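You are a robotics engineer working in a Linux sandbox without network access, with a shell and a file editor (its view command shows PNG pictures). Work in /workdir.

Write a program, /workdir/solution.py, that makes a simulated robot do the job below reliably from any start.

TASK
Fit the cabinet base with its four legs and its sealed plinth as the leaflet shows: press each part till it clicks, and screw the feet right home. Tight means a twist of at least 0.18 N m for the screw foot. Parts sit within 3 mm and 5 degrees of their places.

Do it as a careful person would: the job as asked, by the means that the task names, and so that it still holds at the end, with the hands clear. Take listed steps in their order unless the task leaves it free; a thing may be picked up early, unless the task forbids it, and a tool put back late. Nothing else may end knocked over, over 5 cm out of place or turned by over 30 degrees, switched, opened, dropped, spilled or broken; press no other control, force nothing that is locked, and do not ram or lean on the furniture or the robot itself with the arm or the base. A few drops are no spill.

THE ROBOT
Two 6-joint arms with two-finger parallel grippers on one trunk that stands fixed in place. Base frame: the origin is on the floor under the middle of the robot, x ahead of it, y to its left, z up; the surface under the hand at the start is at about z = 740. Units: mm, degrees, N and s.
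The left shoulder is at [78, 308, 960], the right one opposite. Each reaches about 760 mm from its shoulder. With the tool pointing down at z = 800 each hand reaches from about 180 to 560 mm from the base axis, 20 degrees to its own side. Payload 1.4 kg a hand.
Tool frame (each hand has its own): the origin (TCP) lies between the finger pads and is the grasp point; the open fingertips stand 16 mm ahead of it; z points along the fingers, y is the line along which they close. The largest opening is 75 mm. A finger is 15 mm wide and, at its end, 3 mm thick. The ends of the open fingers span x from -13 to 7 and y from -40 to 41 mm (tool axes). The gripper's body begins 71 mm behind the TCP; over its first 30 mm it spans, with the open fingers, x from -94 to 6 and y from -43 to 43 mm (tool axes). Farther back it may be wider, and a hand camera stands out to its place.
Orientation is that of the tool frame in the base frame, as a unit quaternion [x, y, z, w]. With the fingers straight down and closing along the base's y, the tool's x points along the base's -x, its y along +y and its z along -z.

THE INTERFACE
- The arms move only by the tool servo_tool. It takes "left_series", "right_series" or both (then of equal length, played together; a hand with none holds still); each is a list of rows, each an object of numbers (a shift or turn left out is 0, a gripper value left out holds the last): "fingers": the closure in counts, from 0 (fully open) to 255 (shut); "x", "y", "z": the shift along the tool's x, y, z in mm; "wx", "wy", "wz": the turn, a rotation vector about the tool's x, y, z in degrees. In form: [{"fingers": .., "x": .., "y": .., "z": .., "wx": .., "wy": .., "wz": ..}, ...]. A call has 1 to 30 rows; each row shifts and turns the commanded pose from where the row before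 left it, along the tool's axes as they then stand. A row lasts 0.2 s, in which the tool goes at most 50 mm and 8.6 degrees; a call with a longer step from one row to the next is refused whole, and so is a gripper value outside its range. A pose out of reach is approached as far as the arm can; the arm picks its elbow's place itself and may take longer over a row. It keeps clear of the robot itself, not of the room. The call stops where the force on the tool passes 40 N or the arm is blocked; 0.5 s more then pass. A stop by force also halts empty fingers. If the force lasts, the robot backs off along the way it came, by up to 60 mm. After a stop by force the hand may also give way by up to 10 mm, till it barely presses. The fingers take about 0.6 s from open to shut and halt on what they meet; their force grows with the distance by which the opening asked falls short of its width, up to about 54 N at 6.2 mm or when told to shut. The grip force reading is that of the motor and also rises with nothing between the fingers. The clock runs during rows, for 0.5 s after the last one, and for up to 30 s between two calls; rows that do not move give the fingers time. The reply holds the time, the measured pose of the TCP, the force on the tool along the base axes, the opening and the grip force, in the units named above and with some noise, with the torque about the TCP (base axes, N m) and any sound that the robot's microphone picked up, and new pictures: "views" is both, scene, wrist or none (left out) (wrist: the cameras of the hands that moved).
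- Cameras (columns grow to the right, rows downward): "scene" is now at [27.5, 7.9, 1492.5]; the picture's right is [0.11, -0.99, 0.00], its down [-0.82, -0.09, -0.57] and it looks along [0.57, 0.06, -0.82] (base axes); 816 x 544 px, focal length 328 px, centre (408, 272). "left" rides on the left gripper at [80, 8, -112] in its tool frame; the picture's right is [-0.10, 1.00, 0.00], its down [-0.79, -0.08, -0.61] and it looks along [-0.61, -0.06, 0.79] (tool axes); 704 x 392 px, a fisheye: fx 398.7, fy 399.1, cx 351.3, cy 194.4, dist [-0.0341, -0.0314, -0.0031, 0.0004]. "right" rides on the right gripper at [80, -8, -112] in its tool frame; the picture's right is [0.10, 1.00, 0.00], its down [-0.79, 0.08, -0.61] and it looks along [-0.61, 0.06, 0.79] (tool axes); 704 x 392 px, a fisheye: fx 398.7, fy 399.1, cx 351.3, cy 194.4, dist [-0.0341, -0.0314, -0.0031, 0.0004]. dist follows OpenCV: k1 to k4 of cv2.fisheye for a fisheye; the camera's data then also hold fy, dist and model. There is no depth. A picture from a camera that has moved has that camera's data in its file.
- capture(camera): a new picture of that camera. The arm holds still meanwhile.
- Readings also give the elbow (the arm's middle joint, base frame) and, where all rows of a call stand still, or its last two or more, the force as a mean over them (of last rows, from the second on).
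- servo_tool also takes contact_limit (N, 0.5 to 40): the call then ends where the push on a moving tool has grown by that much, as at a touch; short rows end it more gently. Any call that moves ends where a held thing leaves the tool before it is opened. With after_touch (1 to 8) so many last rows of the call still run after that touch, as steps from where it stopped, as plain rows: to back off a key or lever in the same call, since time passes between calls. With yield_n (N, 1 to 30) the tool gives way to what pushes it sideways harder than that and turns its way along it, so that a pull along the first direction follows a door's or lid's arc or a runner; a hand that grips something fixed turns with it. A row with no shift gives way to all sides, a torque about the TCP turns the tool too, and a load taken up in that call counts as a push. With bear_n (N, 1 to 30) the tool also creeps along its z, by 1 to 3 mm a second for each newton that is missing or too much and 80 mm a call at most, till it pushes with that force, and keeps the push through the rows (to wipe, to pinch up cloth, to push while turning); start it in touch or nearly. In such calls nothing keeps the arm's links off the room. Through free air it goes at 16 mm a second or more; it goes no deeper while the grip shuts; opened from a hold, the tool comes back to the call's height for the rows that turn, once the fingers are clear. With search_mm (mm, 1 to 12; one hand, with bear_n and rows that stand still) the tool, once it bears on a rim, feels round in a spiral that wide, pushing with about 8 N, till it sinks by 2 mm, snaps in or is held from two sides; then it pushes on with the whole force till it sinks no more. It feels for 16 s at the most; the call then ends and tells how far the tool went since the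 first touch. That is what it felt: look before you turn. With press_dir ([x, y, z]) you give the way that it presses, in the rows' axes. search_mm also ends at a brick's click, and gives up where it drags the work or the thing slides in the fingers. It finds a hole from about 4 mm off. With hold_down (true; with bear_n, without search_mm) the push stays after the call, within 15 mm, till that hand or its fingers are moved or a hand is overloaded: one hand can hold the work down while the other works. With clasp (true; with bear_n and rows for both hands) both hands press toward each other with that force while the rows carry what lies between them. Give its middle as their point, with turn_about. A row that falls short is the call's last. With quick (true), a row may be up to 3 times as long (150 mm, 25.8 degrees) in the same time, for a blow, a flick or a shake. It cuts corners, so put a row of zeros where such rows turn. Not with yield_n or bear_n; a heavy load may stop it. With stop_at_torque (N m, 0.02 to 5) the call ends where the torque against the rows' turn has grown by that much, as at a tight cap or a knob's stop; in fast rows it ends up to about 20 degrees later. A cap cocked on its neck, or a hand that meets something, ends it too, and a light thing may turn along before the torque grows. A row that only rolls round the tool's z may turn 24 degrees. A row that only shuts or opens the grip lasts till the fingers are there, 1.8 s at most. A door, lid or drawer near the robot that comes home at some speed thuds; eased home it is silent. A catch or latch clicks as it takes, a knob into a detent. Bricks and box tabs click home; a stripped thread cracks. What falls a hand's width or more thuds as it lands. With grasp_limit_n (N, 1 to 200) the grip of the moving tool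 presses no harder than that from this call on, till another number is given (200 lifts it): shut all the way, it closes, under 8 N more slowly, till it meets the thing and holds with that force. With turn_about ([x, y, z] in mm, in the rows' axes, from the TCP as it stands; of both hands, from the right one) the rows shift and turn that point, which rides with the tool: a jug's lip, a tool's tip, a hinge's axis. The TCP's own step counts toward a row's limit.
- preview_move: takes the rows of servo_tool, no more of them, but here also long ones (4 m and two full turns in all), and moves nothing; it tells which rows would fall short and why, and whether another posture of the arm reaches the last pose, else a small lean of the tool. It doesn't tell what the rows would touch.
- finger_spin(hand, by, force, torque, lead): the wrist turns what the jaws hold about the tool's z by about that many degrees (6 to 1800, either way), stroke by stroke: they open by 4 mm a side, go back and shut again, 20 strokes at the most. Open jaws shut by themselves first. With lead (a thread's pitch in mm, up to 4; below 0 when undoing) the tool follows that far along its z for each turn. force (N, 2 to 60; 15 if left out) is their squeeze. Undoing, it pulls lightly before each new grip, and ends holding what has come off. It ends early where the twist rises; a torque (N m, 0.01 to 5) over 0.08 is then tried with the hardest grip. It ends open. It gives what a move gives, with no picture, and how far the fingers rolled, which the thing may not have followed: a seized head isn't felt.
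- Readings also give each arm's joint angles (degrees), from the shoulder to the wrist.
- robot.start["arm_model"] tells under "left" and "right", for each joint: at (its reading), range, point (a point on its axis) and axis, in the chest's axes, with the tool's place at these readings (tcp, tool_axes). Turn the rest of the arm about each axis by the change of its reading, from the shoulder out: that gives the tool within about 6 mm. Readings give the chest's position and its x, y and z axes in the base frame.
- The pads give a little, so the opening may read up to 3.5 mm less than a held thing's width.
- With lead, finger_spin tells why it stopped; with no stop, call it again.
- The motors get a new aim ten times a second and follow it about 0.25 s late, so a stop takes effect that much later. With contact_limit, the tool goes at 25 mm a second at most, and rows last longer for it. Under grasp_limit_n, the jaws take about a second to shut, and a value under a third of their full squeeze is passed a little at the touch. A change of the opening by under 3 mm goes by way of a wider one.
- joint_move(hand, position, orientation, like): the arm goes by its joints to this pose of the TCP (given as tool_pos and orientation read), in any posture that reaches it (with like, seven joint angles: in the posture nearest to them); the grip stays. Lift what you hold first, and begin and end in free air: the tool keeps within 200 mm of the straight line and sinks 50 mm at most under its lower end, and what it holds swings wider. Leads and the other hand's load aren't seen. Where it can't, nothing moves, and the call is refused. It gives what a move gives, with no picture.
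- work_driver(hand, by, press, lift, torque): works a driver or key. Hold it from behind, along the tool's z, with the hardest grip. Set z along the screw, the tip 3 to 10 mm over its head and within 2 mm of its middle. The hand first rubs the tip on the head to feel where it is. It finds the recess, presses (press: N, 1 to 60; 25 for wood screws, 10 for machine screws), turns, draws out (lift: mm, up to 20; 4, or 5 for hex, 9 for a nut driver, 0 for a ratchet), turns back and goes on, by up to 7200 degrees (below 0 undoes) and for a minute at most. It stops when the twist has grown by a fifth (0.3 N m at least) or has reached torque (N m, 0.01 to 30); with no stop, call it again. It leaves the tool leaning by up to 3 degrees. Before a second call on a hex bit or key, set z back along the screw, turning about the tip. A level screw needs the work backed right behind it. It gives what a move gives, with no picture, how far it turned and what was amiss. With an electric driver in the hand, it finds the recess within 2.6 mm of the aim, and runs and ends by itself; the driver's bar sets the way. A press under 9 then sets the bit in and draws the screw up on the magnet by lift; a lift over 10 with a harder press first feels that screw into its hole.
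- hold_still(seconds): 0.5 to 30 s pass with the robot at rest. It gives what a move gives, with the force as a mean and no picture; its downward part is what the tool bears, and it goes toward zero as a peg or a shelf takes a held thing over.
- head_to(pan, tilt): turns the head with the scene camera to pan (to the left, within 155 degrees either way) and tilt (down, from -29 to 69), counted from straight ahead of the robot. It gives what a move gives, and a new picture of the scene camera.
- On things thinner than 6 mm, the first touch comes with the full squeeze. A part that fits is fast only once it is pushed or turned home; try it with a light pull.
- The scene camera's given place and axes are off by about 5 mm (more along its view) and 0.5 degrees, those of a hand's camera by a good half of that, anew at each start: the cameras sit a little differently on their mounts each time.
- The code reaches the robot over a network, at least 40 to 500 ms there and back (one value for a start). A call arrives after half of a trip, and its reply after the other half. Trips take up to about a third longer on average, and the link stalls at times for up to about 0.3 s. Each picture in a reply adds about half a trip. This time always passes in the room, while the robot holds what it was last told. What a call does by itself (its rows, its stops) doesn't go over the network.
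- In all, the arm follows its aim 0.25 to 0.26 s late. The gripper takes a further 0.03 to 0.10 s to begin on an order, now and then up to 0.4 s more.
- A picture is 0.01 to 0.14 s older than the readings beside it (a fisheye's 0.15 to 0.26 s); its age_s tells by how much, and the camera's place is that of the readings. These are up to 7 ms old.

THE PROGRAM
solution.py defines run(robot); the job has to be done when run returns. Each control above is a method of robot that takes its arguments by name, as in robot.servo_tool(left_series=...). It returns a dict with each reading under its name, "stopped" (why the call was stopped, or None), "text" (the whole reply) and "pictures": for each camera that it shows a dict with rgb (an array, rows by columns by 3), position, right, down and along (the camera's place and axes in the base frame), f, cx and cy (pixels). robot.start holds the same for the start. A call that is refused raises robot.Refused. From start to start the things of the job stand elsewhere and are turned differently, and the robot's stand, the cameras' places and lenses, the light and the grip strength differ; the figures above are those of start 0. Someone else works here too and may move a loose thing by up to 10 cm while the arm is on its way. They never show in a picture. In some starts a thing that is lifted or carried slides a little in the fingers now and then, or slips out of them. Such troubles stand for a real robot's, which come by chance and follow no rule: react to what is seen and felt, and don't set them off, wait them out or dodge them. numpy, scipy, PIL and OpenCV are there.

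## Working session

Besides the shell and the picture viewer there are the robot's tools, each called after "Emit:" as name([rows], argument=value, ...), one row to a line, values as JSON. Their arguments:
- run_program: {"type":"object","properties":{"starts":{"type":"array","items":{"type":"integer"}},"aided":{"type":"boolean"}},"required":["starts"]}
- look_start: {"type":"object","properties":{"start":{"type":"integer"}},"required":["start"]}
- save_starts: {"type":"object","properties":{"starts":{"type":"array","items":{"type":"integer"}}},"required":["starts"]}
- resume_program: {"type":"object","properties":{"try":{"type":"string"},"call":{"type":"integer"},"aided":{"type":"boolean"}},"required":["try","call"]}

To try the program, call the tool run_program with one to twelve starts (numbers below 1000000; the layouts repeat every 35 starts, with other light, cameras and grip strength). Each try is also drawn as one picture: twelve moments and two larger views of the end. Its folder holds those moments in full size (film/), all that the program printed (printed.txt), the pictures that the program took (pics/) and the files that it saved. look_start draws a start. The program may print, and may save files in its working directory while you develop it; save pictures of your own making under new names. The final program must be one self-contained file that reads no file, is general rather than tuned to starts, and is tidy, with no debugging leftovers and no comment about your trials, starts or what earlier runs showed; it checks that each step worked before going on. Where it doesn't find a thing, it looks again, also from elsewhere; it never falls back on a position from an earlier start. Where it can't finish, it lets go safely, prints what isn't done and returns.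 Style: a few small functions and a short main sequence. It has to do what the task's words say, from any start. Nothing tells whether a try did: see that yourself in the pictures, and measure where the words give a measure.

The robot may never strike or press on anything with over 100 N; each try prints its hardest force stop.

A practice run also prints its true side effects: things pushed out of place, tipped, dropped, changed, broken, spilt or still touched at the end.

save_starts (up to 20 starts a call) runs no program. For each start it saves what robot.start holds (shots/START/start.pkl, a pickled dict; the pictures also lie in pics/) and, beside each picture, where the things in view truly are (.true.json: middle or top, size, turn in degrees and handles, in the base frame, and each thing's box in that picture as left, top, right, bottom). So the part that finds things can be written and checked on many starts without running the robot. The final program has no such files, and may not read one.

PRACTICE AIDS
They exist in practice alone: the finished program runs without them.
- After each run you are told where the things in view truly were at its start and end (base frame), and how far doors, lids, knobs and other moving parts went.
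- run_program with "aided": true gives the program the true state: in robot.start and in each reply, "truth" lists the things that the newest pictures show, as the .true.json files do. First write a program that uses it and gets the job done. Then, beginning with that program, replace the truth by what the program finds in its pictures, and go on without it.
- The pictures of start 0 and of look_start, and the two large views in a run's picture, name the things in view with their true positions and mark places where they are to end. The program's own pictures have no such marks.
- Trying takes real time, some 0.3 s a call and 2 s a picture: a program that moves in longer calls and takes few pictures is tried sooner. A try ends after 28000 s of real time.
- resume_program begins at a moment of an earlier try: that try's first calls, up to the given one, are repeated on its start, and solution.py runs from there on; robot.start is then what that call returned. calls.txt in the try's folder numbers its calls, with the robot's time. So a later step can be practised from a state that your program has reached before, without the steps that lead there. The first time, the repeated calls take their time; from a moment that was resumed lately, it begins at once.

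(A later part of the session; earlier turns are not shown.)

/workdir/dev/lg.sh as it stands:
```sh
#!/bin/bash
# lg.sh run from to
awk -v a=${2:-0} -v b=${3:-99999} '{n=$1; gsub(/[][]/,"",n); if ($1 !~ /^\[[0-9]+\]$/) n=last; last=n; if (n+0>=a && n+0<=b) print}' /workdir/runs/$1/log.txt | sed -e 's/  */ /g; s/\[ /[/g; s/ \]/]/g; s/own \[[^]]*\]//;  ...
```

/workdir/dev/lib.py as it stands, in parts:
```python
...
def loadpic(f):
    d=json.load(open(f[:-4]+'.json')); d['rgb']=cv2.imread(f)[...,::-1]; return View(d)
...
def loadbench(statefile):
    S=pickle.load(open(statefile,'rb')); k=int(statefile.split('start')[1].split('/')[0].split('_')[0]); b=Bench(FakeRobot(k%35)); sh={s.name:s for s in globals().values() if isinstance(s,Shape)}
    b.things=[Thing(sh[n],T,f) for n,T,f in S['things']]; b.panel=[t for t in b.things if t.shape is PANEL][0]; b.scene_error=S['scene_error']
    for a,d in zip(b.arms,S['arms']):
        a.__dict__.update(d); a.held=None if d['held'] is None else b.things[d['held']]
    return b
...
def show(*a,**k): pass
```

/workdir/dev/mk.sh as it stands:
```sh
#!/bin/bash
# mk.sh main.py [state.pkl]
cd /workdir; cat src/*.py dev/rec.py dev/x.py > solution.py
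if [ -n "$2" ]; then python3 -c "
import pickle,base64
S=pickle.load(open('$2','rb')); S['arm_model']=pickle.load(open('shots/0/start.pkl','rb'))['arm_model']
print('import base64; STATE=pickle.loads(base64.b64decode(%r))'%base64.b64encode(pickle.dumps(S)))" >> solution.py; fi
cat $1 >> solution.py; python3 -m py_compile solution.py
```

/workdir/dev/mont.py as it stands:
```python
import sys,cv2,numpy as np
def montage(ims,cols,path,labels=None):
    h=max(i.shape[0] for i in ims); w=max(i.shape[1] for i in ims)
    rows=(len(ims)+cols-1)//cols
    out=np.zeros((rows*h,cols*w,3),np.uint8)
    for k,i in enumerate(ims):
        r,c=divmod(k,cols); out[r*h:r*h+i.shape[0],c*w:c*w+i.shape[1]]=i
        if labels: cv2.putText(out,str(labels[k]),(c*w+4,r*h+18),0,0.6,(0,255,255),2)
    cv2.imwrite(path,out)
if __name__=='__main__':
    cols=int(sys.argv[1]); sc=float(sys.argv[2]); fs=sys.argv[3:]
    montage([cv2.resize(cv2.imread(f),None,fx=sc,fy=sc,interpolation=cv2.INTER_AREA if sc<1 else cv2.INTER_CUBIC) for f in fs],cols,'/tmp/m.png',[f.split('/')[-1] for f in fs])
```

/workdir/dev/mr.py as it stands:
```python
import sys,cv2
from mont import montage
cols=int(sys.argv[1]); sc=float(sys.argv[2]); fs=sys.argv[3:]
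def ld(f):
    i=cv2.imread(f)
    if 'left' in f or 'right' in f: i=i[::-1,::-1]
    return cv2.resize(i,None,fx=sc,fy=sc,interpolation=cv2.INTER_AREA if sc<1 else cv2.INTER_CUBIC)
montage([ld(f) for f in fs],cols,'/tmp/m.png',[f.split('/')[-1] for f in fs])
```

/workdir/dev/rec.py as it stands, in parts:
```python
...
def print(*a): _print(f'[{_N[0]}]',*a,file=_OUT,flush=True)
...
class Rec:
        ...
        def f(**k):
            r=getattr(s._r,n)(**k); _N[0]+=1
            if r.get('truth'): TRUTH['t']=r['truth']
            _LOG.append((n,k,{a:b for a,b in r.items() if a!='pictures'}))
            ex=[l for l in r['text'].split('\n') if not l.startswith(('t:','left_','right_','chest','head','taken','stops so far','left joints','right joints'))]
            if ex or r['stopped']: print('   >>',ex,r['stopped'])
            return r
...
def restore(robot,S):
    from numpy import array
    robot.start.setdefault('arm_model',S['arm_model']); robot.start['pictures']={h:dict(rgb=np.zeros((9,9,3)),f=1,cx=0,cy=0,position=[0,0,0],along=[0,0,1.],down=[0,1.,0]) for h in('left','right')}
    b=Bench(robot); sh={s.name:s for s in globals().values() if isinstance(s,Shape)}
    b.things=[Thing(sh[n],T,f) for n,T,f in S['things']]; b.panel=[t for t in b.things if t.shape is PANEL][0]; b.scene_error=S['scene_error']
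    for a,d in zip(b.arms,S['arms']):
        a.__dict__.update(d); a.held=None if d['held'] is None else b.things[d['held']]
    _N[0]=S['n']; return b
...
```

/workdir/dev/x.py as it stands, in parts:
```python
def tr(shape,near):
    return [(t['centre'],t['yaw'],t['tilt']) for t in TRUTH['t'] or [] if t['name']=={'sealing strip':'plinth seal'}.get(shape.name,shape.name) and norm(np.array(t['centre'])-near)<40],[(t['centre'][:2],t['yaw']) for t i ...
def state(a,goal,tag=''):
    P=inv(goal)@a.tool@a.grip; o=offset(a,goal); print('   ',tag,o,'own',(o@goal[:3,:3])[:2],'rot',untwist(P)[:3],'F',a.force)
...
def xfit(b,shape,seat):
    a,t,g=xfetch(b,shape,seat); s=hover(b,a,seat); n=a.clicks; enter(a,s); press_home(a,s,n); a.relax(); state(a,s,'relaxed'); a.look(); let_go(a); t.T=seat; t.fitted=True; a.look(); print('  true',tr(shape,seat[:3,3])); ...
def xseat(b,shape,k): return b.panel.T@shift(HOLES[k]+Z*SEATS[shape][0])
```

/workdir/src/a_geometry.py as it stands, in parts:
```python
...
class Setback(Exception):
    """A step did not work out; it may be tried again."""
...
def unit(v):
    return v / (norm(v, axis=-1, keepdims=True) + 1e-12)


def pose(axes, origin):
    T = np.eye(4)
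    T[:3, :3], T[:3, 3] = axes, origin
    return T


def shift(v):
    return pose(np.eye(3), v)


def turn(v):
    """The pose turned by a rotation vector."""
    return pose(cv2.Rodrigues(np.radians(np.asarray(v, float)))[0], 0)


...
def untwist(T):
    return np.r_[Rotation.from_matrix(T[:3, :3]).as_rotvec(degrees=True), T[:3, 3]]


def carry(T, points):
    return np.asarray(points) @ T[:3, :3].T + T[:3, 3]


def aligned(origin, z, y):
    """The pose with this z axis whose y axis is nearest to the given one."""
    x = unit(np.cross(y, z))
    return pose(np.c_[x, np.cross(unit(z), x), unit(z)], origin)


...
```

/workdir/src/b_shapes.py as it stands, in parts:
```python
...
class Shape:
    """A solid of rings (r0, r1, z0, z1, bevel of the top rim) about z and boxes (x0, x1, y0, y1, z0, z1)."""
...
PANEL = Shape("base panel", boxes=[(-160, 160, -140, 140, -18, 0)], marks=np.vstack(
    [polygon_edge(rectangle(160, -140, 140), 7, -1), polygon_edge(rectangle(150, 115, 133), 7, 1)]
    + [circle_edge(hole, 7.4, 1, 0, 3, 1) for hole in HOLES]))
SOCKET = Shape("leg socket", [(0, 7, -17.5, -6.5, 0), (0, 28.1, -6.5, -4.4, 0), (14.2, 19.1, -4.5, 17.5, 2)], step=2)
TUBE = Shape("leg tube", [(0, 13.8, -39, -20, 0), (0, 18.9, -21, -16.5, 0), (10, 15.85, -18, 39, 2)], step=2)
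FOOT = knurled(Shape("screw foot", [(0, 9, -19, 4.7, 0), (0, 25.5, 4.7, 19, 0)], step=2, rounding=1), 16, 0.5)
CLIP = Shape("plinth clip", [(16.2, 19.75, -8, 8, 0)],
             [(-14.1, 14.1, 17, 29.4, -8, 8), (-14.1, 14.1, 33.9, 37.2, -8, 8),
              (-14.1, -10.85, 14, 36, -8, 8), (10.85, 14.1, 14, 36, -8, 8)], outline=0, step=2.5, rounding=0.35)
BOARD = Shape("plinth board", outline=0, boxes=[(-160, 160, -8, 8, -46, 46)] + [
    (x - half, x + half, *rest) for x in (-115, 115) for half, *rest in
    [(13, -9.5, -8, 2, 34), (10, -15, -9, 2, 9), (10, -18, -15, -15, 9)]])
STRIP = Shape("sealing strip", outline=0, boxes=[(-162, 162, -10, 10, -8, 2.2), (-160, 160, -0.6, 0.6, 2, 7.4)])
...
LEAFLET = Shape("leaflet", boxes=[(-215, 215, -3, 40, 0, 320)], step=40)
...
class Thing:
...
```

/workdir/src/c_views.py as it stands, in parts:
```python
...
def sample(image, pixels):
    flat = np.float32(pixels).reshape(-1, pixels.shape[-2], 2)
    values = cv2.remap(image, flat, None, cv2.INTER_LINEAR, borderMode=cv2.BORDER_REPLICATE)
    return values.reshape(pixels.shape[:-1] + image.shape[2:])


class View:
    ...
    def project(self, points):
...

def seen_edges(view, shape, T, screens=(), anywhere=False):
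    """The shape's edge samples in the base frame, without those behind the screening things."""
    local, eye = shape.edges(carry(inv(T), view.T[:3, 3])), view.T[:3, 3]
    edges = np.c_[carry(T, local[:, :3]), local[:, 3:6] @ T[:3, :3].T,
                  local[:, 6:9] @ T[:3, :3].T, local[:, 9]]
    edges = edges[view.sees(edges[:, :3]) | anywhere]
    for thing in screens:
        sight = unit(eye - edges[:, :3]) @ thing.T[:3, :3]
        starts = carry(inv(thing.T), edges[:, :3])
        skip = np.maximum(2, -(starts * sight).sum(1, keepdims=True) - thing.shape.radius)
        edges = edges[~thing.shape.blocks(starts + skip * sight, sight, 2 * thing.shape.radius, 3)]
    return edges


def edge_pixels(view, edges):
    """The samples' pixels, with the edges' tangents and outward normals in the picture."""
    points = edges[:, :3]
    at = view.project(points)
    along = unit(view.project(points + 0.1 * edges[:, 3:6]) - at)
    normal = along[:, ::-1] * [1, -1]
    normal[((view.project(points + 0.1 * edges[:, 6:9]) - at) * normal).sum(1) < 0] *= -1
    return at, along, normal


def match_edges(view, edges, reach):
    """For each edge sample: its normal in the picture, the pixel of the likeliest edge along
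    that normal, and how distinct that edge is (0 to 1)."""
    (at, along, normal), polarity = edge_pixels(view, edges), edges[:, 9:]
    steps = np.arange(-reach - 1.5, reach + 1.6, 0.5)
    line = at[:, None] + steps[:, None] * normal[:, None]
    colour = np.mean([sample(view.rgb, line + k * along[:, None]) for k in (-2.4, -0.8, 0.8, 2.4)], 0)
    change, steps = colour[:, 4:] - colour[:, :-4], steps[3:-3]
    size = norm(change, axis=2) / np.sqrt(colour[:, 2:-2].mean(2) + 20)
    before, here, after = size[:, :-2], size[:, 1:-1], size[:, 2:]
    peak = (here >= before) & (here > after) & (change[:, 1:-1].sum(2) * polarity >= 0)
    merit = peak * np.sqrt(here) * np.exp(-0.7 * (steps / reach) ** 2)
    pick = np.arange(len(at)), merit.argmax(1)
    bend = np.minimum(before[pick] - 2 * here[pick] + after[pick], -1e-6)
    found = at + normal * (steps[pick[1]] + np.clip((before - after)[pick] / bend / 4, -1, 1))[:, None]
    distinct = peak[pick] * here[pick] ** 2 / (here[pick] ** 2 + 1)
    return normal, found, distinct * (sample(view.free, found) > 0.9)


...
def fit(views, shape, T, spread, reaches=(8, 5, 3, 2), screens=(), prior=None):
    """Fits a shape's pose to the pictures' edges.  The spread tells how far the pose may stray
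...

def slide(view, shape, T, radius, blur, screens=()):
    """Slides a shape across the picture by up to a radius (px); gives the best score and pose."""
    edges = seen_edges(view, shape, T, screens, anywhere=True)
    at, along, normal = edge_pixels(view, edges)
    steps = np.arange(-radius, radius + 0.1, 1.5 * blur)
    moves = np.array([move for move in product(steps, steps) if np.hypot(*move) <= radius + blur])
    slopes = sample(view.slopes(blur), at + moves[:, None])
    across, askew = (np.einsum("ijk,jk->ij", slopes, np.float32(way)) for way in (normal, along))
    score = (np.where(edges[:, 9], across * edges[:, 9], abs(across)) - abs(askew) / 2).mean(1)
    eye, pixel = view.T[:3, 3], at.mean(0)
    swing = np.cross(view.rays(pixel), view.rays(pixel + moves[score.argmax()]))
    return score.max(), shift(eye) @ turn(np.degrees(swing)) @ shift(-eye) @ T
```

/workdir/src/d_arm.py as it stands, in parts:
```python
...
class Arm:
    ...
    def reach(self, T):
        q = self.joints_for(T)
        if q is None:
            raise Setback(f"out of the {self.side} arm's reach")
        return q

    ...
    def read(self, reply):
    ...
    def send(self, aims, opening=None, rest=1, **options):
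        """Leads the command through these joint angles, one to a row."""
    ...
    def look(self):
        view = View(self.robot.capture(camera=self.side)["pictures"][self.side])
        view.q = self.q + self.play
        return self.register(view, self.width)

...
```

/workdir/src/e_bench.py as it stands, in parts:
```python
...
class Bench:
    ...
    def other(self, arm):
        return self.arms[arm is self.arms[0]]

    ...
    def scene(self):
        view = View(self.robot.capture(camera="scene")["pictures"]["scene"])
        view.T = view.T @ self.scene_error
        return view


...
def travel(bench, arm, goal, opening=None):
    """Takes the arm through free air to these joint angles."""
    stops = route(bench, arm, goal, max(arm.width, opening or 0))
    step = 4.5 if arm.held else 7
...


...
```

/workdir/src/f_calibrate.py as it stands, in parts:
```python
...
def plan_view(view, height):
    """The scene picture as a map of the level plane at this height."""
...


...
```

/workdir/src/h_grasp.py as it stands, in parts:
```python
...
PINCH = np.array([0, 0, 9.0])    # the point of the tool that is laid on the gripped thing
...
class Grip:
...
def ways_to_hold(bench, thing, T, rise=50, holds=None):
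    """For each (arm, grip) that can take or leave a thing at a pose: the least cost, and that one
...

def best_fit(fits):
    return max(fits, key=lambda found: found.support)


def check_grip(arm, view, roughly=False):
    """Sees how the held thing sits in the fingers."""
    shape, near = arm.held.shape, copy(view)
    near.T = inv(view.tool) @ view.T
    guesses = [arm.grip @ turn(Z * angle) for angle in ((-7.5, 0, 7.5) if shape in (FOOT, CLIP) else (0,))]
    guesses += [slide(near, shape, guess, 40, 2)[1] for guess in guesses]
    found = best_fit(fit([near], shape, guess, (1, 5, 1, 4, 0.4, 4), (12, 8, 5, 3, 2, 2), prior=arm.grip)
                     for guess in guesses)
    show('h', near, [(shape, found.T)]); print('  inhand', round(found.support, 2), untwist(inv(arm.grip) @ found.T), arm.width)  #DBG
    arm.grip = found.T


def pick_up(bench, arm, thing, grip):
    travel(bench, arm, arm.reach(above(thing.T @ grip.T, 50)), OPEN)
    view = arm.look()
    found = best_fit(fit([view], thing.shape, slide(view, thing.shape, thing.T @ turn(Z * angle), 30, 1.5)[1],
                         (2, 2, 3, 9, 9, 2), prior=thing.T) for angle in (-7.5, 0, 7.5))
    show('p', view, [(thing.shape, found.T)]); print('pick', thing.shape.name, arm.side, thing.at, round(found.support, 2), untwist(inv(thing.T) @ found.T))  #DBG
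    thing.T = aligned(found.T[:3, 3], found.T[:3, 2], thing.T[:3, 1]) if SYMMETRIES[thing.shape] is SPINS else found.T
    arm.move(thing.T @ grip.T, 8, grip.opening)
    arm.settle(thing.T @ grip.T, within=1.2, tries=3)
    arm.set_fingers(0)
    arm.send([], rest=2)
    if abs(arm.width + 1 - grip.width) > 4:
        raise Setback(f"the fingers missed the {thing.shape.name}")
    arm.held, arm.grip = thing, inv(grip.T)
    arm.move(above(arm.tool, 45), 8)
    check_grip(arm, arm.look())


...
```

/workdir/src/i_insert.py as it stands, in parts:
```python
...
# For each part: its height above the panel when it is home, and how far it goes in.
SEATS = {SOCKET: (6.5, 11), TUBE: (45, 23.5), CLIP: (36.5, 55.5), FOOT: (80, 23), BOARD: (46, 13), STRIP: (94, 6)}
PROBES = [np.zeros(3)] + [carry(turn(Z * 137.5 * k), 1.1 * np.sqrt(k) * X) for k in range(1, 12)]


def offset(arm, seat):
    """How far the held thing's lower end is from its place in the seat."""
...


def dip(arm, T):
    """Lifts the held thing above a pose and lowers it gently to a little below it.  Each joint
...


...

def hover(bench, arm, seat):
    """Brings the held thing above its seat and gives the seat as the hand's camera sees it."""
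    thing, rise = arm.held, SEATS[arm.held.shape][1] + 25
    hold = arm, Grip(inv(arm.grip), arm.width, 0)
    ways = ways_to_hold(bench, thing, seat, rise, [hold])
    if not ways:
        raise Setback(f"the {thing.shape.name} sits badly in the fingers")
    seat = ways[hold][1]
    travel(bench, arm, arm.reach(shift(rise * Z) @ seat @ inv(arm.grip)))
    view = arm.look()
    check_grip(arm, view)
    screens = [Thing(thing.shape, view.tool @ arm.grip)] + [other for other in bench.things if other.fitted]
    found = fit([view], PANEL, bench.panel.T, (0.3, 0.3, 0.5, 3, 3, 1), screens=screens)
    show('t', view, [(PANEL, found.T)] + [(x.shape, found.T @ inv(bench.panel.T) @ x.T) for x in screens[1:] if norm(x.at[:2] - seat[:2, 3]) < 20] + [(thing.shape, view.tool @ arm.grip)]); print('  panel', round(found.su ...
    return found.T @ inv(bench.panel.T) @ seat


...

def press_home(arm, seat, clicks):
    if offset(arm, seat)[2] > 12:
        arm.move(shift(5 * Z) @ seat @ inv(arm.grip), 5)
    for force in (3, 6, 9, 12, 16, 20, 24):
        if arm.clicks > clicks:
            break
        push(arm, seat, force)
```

```bash
cd /workdir && python3 - <<'E'
s=open('src/b_shapes.py').read()
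a=s.index('SOCKET = Shape'); b=s.index('FOOT = knurled')
s=s[:a]+'''SOCKET = Shape("leg socket", [(0, 7, -17.5, -6.5, 0), (0, 27.75, -6.5, -4.1, 0), (14.1, 19.4, -4.2, 16.5, 1.7)], step=2)
TUBE = Shape("leg tube", [(0, 13.75, -38.6, -21.2, 0), (0, 18.85, -21.3, -17.1, 0), (10.05, 15.87, -17.2, 38.3, 1.3)],
             outline=0, step=2)
'''+s[b:]
open('src/b_shapes.py','w').write(s)
s=open('src/c_views.py').read()
a=s.index('def seen_edges'); b=s.index('    edges = edges[view.sees')
s=s[:a]+'''def moved_edges(edges, T):
    """Edge samples carried by a pose, or by each of a stack of poses."""
    turned = [edges[:, k:k + 3] @ np.swapaxes(T[..., :3, :3], -1, -2) for k in (0, 3, 6)]
    return np.concatenate([turned[0] + T[..., None, :3, 3], *turned[1:], 0 * turned[0][..., :1] + edges[:, 9:]], -1)


def seen_edges(view, shape, T, screens=(), anywhere=False):
    """The shape's edge samples in the base frame, without those behind the screening things."""
    eye = view.T[:3, 3]
    edges = moved_edges(shape.edges(carry(inv(T), eye)), T)
'''+s[b:]
a=s.index('    points = edges[:, :3]\n    at = view.project(points)'); b=s.index('def match_edges')
s=s[:a]+'''    points = edges[..., :3]
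    at = view.project(points)
    along = unit(view.project(points + 0.1 * edges[..., 3:6]) - at)
    normal = along[..., ::-1] * [1, -1]
    normal[((view.project(points + 0.1 * edges[..., 6:9]) - at) * normal).sum(-1) < 0] *= -1
    return at, along, normal


'''+s[b:]
a=s.index('def slide(')
s=s[:a]+'''def best_fit(fits):
    return max(fits, key=lambda found: found.support)


def likeliest(view, shape, T, moves, blur, count=1, screens=()):
    """Tries small moves of a shape against a picture; gives the best scores with their poses."""
    edges, moves = seen_edges(view, shape, T, screens, anywhere=True), np.array(moves)
    edges = edges[::1 + len(edges) // 150]
    at, along, normal = edge_pixels(view, moved_edges(edges, moves))
    slopes = sample(view.slopes(blur), at)
    across, askew = (slopes * normal).sum(2), (slopes * along).sum(2)
    score = (np.where(edges[:, 9], across * edges[:, 9], abs(across)) - abs(askew) / 2).sum(1) / (len(edges) + 1)
    return [(score[k], moves[k] @ T) for k in np.argsort(-score)[:count]]


def disc(radius, step):
    """A grid of points on a level disc."""
    steps = np.arange(-(radius // step), radius // step + 1) * step
    return np.array([(x, y, 0) for x, y in product(steps, steps) if np.hypot(x, y) <= radius + step / 2])


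def slide(view, shape, T, radius, blur, screens=()):
    """Slides a shape across the picture by up to a radius (px); gives the best score and pose."""
    eye = aligned(view.T[:3, 3], T[:3, 3] - view.T[:3, 3], view.T[:3, 1])
    moves = eye @ np.array([turn(np.degrees(swing)) for swing in disc(radius, 1.5 * blur) / view.focal[0]]) @ inv(eye)
    return likeliest(view, shape, T, moves, blur, 1, screens)[0]


'''
open('src/c_views.py','w').write(s)
s=open('src/h_grasp.py').read()
a=s.index('def best_fit'); b=s.index("    show('h'")
s=s[:a]+'''SLIPS = np.array([shift(PINCH + (x, 0, z)) @ turn(Y * angle) @ shift(-PINCH)
                  for x, z, _ in disc(12, 1.5) for angle in (-12, -6, 0, 6, 12)])


def check_grip(arm, view):
    """Sees how the held thing sits in the fingers."""
    shape, near, spread = arm.held.shape, copy(view), (1, 5, 1, 5, 0.5, 5)
    near.T = inv(view.tool) @ view.T
    found = fit([near], shape, arm.grip, spread, (4, 3, 2))
    for angle in (-7.5, 0, 7.5) if shape in (FOOT, CLIP) else (0,):
        for _, guess in likeliest(near, shape, arm.grip @ turn(Z * angle), SLIPS, 2, 3):
            slipped = fit([near], shape, guess, spread, (5, 4, 3, 2, 2), prior=arm.grip)
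            found = slipped if slipped.support > found.support + 0.01 else found
'''+s[b:]
open('src/h_grasp.py','w').write(s)
s=open('src/i_insert.py').read()
a=s.index('def hover'); b=s.index('def press_home')
s=s[:a]+'''def sight_seat(bench, arm, seat):
    """Looks at the held thing and the panel; gives the seat as the arm now sees it."""
    view = arm.look()
    check_grip(arm, view)
    screens = [Thing(arm.held.shape, view.tool @ arm.grip)] + [other for other in bench.things if other.fitted]
    found = fit([view], PANEL, bench.panel.T, (0.3, 0.3, 0.5, 3, 3, 1), screens=screens)
    show('t', view, [(PANEL, found.T)] + [(x.shape, found.T @ inv(bench.panel.T) @ x.T) for x in screens[1:] if norm(x.at[:2] - seat[:2, 3]) < arm.held.shape.radius] + [(arm.held.shape, view.tool @ arm.grip)]); print('  panel', round(found.support, 2), untwist(inv(bench.panel.T) @ found.T))  #DBG
    return found.T @ inv(bench.panel.T) @ seat


def hover(bench, arm, seat):
    """Brings the held thing above its seat; gives that one of the seat's equivalent poses."""
    thing, rise = arm.held, SEATS[arm.held.shape][1] + 25 + 30 * (arm.held.shape is BOARD)
    hold = arm, Grip(inv(arm.grip), arm.width, 0)
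    ways = ways_to_hold(bench, thing, seat, rise, [hold])
    if not ways:
        raise Setback(f"the {thing.shape.name} sits badly in the fingers")
    travel(bench, arm, arm.reach(shift(rise * Z) @ ways[hold][1] @ inv(arm.grip)))
    return ways[hold][1]


def enter(bench, arm, seat, tries=16):
    """Dips the held thing on the seat's mouth, here and there, until it slips in."""
    depth = SEATS[arm.held.shape][1]
    aim = seen = sight_seat(bench, arm, seat)
    for k in range(tries):
        probe = carry(turn(Z * 137.5 * k), 0.7 * np.sqrt(max(k - 2, 0)) * X)
        dip(arm, shift(depth * Z + probe) @ aim)
        state(arm, shift(depth * Z) @ seen, f'dip {probe[:2]}')  #DBG
        if offset(arm, seen)[2] < depth - 5:
            return seen
        seen = sight_seat(bench, arm, seat)
        state(arm, shift(depth * Z) @ seen, f'   seen')  #DBG
        miss = offset(arm, seen) - probe
        for size in (0.6, 1):
            wiggle(arm, size)
            state(arm, shift(depth * Z) @ seen, f'   wiggle')  #DBG
            if offset(arm, seen)[2] < depth - 5.5:
                return seen
        aim = shift(-miss * [0.5, 0.5, 0]) @ aim
    raise Setback(f"the {arm.held.shape.name} does not go in")


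def wiggle(arm, size):
    """Rubs the held thing about by the wrist, whose joints stick the least."""
    time = np.arange(1, 25)[:, None]
    swell = size * np.minimum(1, np.minimum(time, 24 - time) / 5)
    arm.send(list(arm.aim + swell * [0, 0, 0, 2, 2.2, 2.5] * np.sin(2 * np.pi * time / [9, 9, 9, 8, 4.6, 6])))


'''+s[b:]
s=s.replace("PROBES = [np.zeros(3)] + [carry(turn(Z * 137.5 * k), 1.1 * np.sqrt(k) * X) for k in range(1, 12)]\n","")
open('src/i_insert.py','w').write(s)
E
cat > dev/t26.py <<'E'
from lib import *
R='../runs/014_start17'; b=loadbench(R+'/state0193.pkl'); f=sorted(glob.glob(R+'/pics/*scene.png')); print(f); v=loadpic(f[-1]); v.T=v.T@b.scene_error
im=plan_view(v,748)[...,::-1].astype(np.uint8); im=np.ascontiguousarray(im[:,450:]); cv2.imwrite('/tmp/m.png',cv2.resize(im,None,fx=2,fy=2))
E
cd dev; python3 t26.py
```

```text
['../runs/014_start17/pics/000_scene.png', '../runs/014_start17/pics/004_scene.png']
```

View /tmp/m.png

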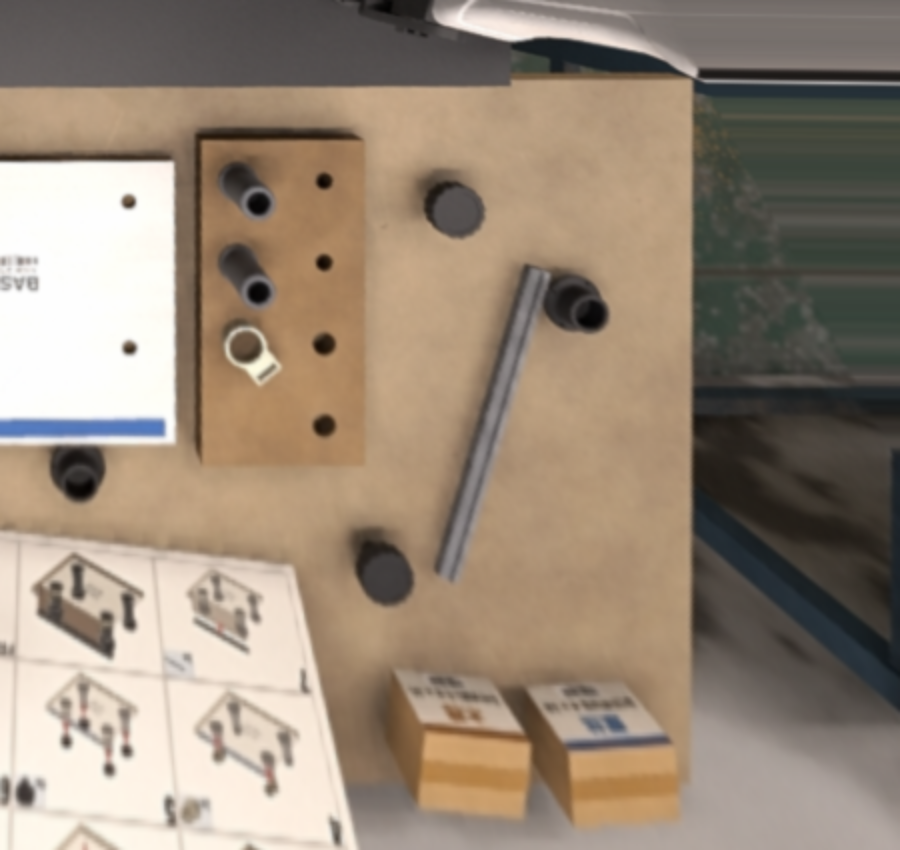

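```bash
cd /workdir && sed -i 's/s=hover(b,a,seat); n=a.clicks; enter(a,s); press_home(a,s,n)/s=hover(b,a,seat); dump(b); n=a.clicks; s=enter(b,a,s,8); press_home(a,s,n)/' dev/x.py && sed -i 's/arm.move(above(arm.tool, 45), 8)/arm.move(above(arm.tool, 45), 8)/' src/h_grasp.py && cat > dev/m5.py <<'E'
_ss=sight_seat
def sight_seat(b,a,seat):
    r=_ss(b,a,seat); print('      true',tr(a.held.shape,seat[:3,3]+Z*10),[(t['yaw']) for t in TRUTH['t'] if 'clip' in t['name']]); return r
@harness
def run(robot):
    b=restore(robot,STATE); b.things+=[Thing(LEAFLET,shift([643,84,740])@turn(Z*-96.6)),Thing(STRIP,shift([523,492,748])@turn(Z*-16))]
    xfit(b,BOARD,b.panel.T@shift([0,93.3,46]))
    xfit(b,STRIP,b.panel.T@shift([0,93.3,92]))
E
sed -i 's/STRIP: (94, 6)/STRIP: (92, 8)/; s/FOOT: (80, 23)/FOOT: (82, 21)/' src/i_insert.py; dev/mk.sh dev/m5.py runs/014_start17/state0193.pkl
```

```text
(no output)
```

Emit:
resume_program(try="014_start17", call=193, aided=true)

```text
start 17: the program ran to its end; ended at 554 s after 75 calls; force stops 0; side effects: pl seal is still touched; picture: runs/016_start17/film.png
truly, at the start (base frame, mm): cabinet base panel middle [398.0, 10.0, 749.0], turned -90.0 degrees; plinth clip middle [436.0, 238.0, 773.0], turned -50.0 degrees; plinth clip middle [480.0, -237.0, 773.0], turned 133.0 degrees; plinth board middle [443.0, -449.0, 792.0], turned 164.0 degrees; leg socket middle [401.0, 567.0, 757.0], turned -76.0 degrees; leg tube middle [275.0, 230.0, 786.0], turned -90.0 degrees; screw foot middle [301.0, 439.0, 759.0], turned -93.0 degrees; leg socket middle [260.0, -302.0, 771.0], turned -93.0 degrees; leg tube middle [586.0, -248.0, 779.0], turned -176.0 degrees; screw foot middle [698.0, -228.0, 759.0],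 turned -17.0 degrees; leg socket middle [566.0, 74.0, 757.0], turned 127.0 degrees; leg tube middle [355.0, 230.0, 786.0], turned -90.0 degrees; screw foot middle [657.0, 371.0, 759.0], turned -176.0 degrees; leg socket middle [340.0, -306.0, 771.0], turned -93.0 degrees; leg tube middle [345.0, -221.0, 786.0], turned -93.0 degrees; screw foot middle [500.0, -315.0, 762.0], turned -93.0 degrees
truly, at the end (base frame, mm): cabinet base panel middle [398.0, 10.0, 749.0], turned -90.0 degrees; plinth clip middle [451.0, 125.0, 794.0], turned -89.0 degrees; plinth clip middle [451.0, -105.0, 794.0], turned -91.0 degrees; plinth board middle [496.0, -6.0, 804.0], turned -91.0 degrees; leg socket middle [443.0, 125.0, 765.0], turned -150.0 degrees; leg tube middle [443.0, 125.0, 803.0], turned -105.0 degrees; leg socket middle [260.0, -302.0, 771.0], turned -93.0 degrees; leg tube middle [586.0, -248.0, 779.0], turned -176.0 degrees; screw foot middle [698.0, -228.0, 759.0], turned -17.0 degrees; leg socket middle [566.0, 74.0, 757.0], turned 127.0 degrees; leg tube middle [355.0, 230.0, 786.0], turned -90.0 degrees; leg socket middle [443.0, -105.0, 765.0], turned -61.0 degrees; leg tube middle [443.0, -105.0, 803.0], turned -120.0 degrees; screw foot middle [500.0, -315.0, 762.0], turned -93.0 degrees; plinth seal middle [498.0, 12.0, 858.0], turned -90.0 degrees; leaflet middle [740.0, 72.0, 873.0], turned -97.0 degrees
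EXC ('  true',tr(shape,seat[:3,3])); a.send([]); dump(b)
                                                                          ~~~~~^^^^^^^^^
  File "solution.py", line 1041, in enter
    raise Setback(f"the {arm.held.shape.name} does not go in")
<run_path>.Setback: the sealing strip does not go in
```

```bash
cd /workdir/dev; ./lg.sh 016_start17 0 240; R=../runs/016_start17; python3 mr.py 3 0.62 $(ls $R/pics/*right.png | grep -v /000 | sed -n '1,6p') $(ls $R/pics/*left.png | grep -v /000| sed -n '1,3p')
```

```text
[193] plan 47.691853983386935 pitch 45.0
[195] pick plinth board right [442.7 -451.6 792.] 0.74 [-0.4 0.2 -0.4 -4.1 0.2 -0.2]
[200] inhand 0.47 [0. 0. 0.1 -0.4 0. 0.1] 15.6
[203] inhand 0.4 [-0.4 -5.8 -0.1 0.4 0.1 -8.1] 15.6
[203] panel 0.79 [0.1 0.1 0. -0.5 -0.3 0.2]
[203] true ([], [([398, 10], -90.0)]) [-89, -90]
[204] dip [0. 0.] [1.4 -11.5 1.3]  rot [-0.5 -2.1 -1.9] F [1.1 0. 8.4]
[205] inhand 0.44 [-0.2 0.2 -0.1 -0.1 0.1 0.5] 15.6
[205] panel 0.0 [0. 0. 0. 0. 0. 0.]
[205] true ([([487, -5, 822], -92, 2)], [([398, 10], -90.0)]) [-88, -90]
[205] seen [1. -10.7 2.1]  rot [-0.6 -1.9 -1.9] F [1.1 0. 8.4]
[206] wiggle [2.5 -10.5 1.7]  rot [-0.3 -2. -2.6] F [0.4 -1.6 8.]
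[207] wiggle [8.3 -12. -12.]  rot [1.4 -2.5 -1.6] F [2.5 -0.1 1.6]
[208] push 3 [8.8 -13. 0.6]  rot [1.5 -2.6 -1.5] F [2.3 1. 3.5]
[209] push 6 [9.3 -14.8 -1.5]  rot [1.5 -3.1 -1.7] F [-1. 0.9 5.8]
[210] push 9 [9.6 -16.2 -3.8]  rot [1.7 -3.9 -1.7] F [-0.3 1.2 8.7]
[211] push 12 [8.9 -16.8 -4.7]  rot [1.5 -4. -1.8] F [0. -0.2 12.9]
[212] push 16 [8.1 -18.5 -6.3]  rot [1.4 -4.4 -1.9] F [0.6 0.9 15.9]
[213] push 20 [5.6 -20.3 -8.9]  rot [1. -4.8 -1.9] F [0.8 1. 19.6]
[214] push 24 [4.6 -21.1 -10.5]  rot [0.8 -4.9 -1.9] F [1.6 1.4 23.2]
[215] relaxed [10.5 -16.2 -3.]  rot [1.9 -3.9 -1.8] F [-0.4 -0.1 1.6]
[220] true ([([496, -5, 804], -91, 0)], [([398, 10], -90.0)])
[221] plan 63.40046373461762 pitch 30.0
[225] pick sealing strip left [523. 492. 748.] 0.76 [2. 0.4 -0.4 1.6 0.3 1.3]
[233] inhand 0.49 [-0.6 -0.1 0.2 -0.4 -0.3 -0.1] 19.3
[236] inhand 0.53 [0.4 0.3 -0.3 2.2 0. 0.2] 19.3
[236] panel 0.72 [0. 0. 0.1 1.1 -0.2 -1.2]
[236] true ([], [([398, 10], -90.0)]) [-88, -91]
[237] dip [0. 0.] [1.7 2.3 0.8]  rot [0.5 0.1 0.2] F [0.6 0. 6.3]
[238] inhand 0.5 [1. 0.6 -0. 2.5 0.3 0.9] 19.3
[238] panel 0.69 [0.1 0. 0.2 1.7 -0.8 -1.2]
[238] true ([], [([398, 10], -90.0)]) [-88, -91]
[238] seen [2.9 0.4 1.5]  rot [1.4 0.7 0.2] F [0.6 0. 6.3]
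[239] wiggle [7.2 -1.5 1.1]  rot [2.6 0.6 0.3] F [-1.2 1.8 3.1]
[240] wiggle [8.5 -4.8 1.4]  rot [3. -0.1 -0.1] F [-1.1 0.6 2.6]
```

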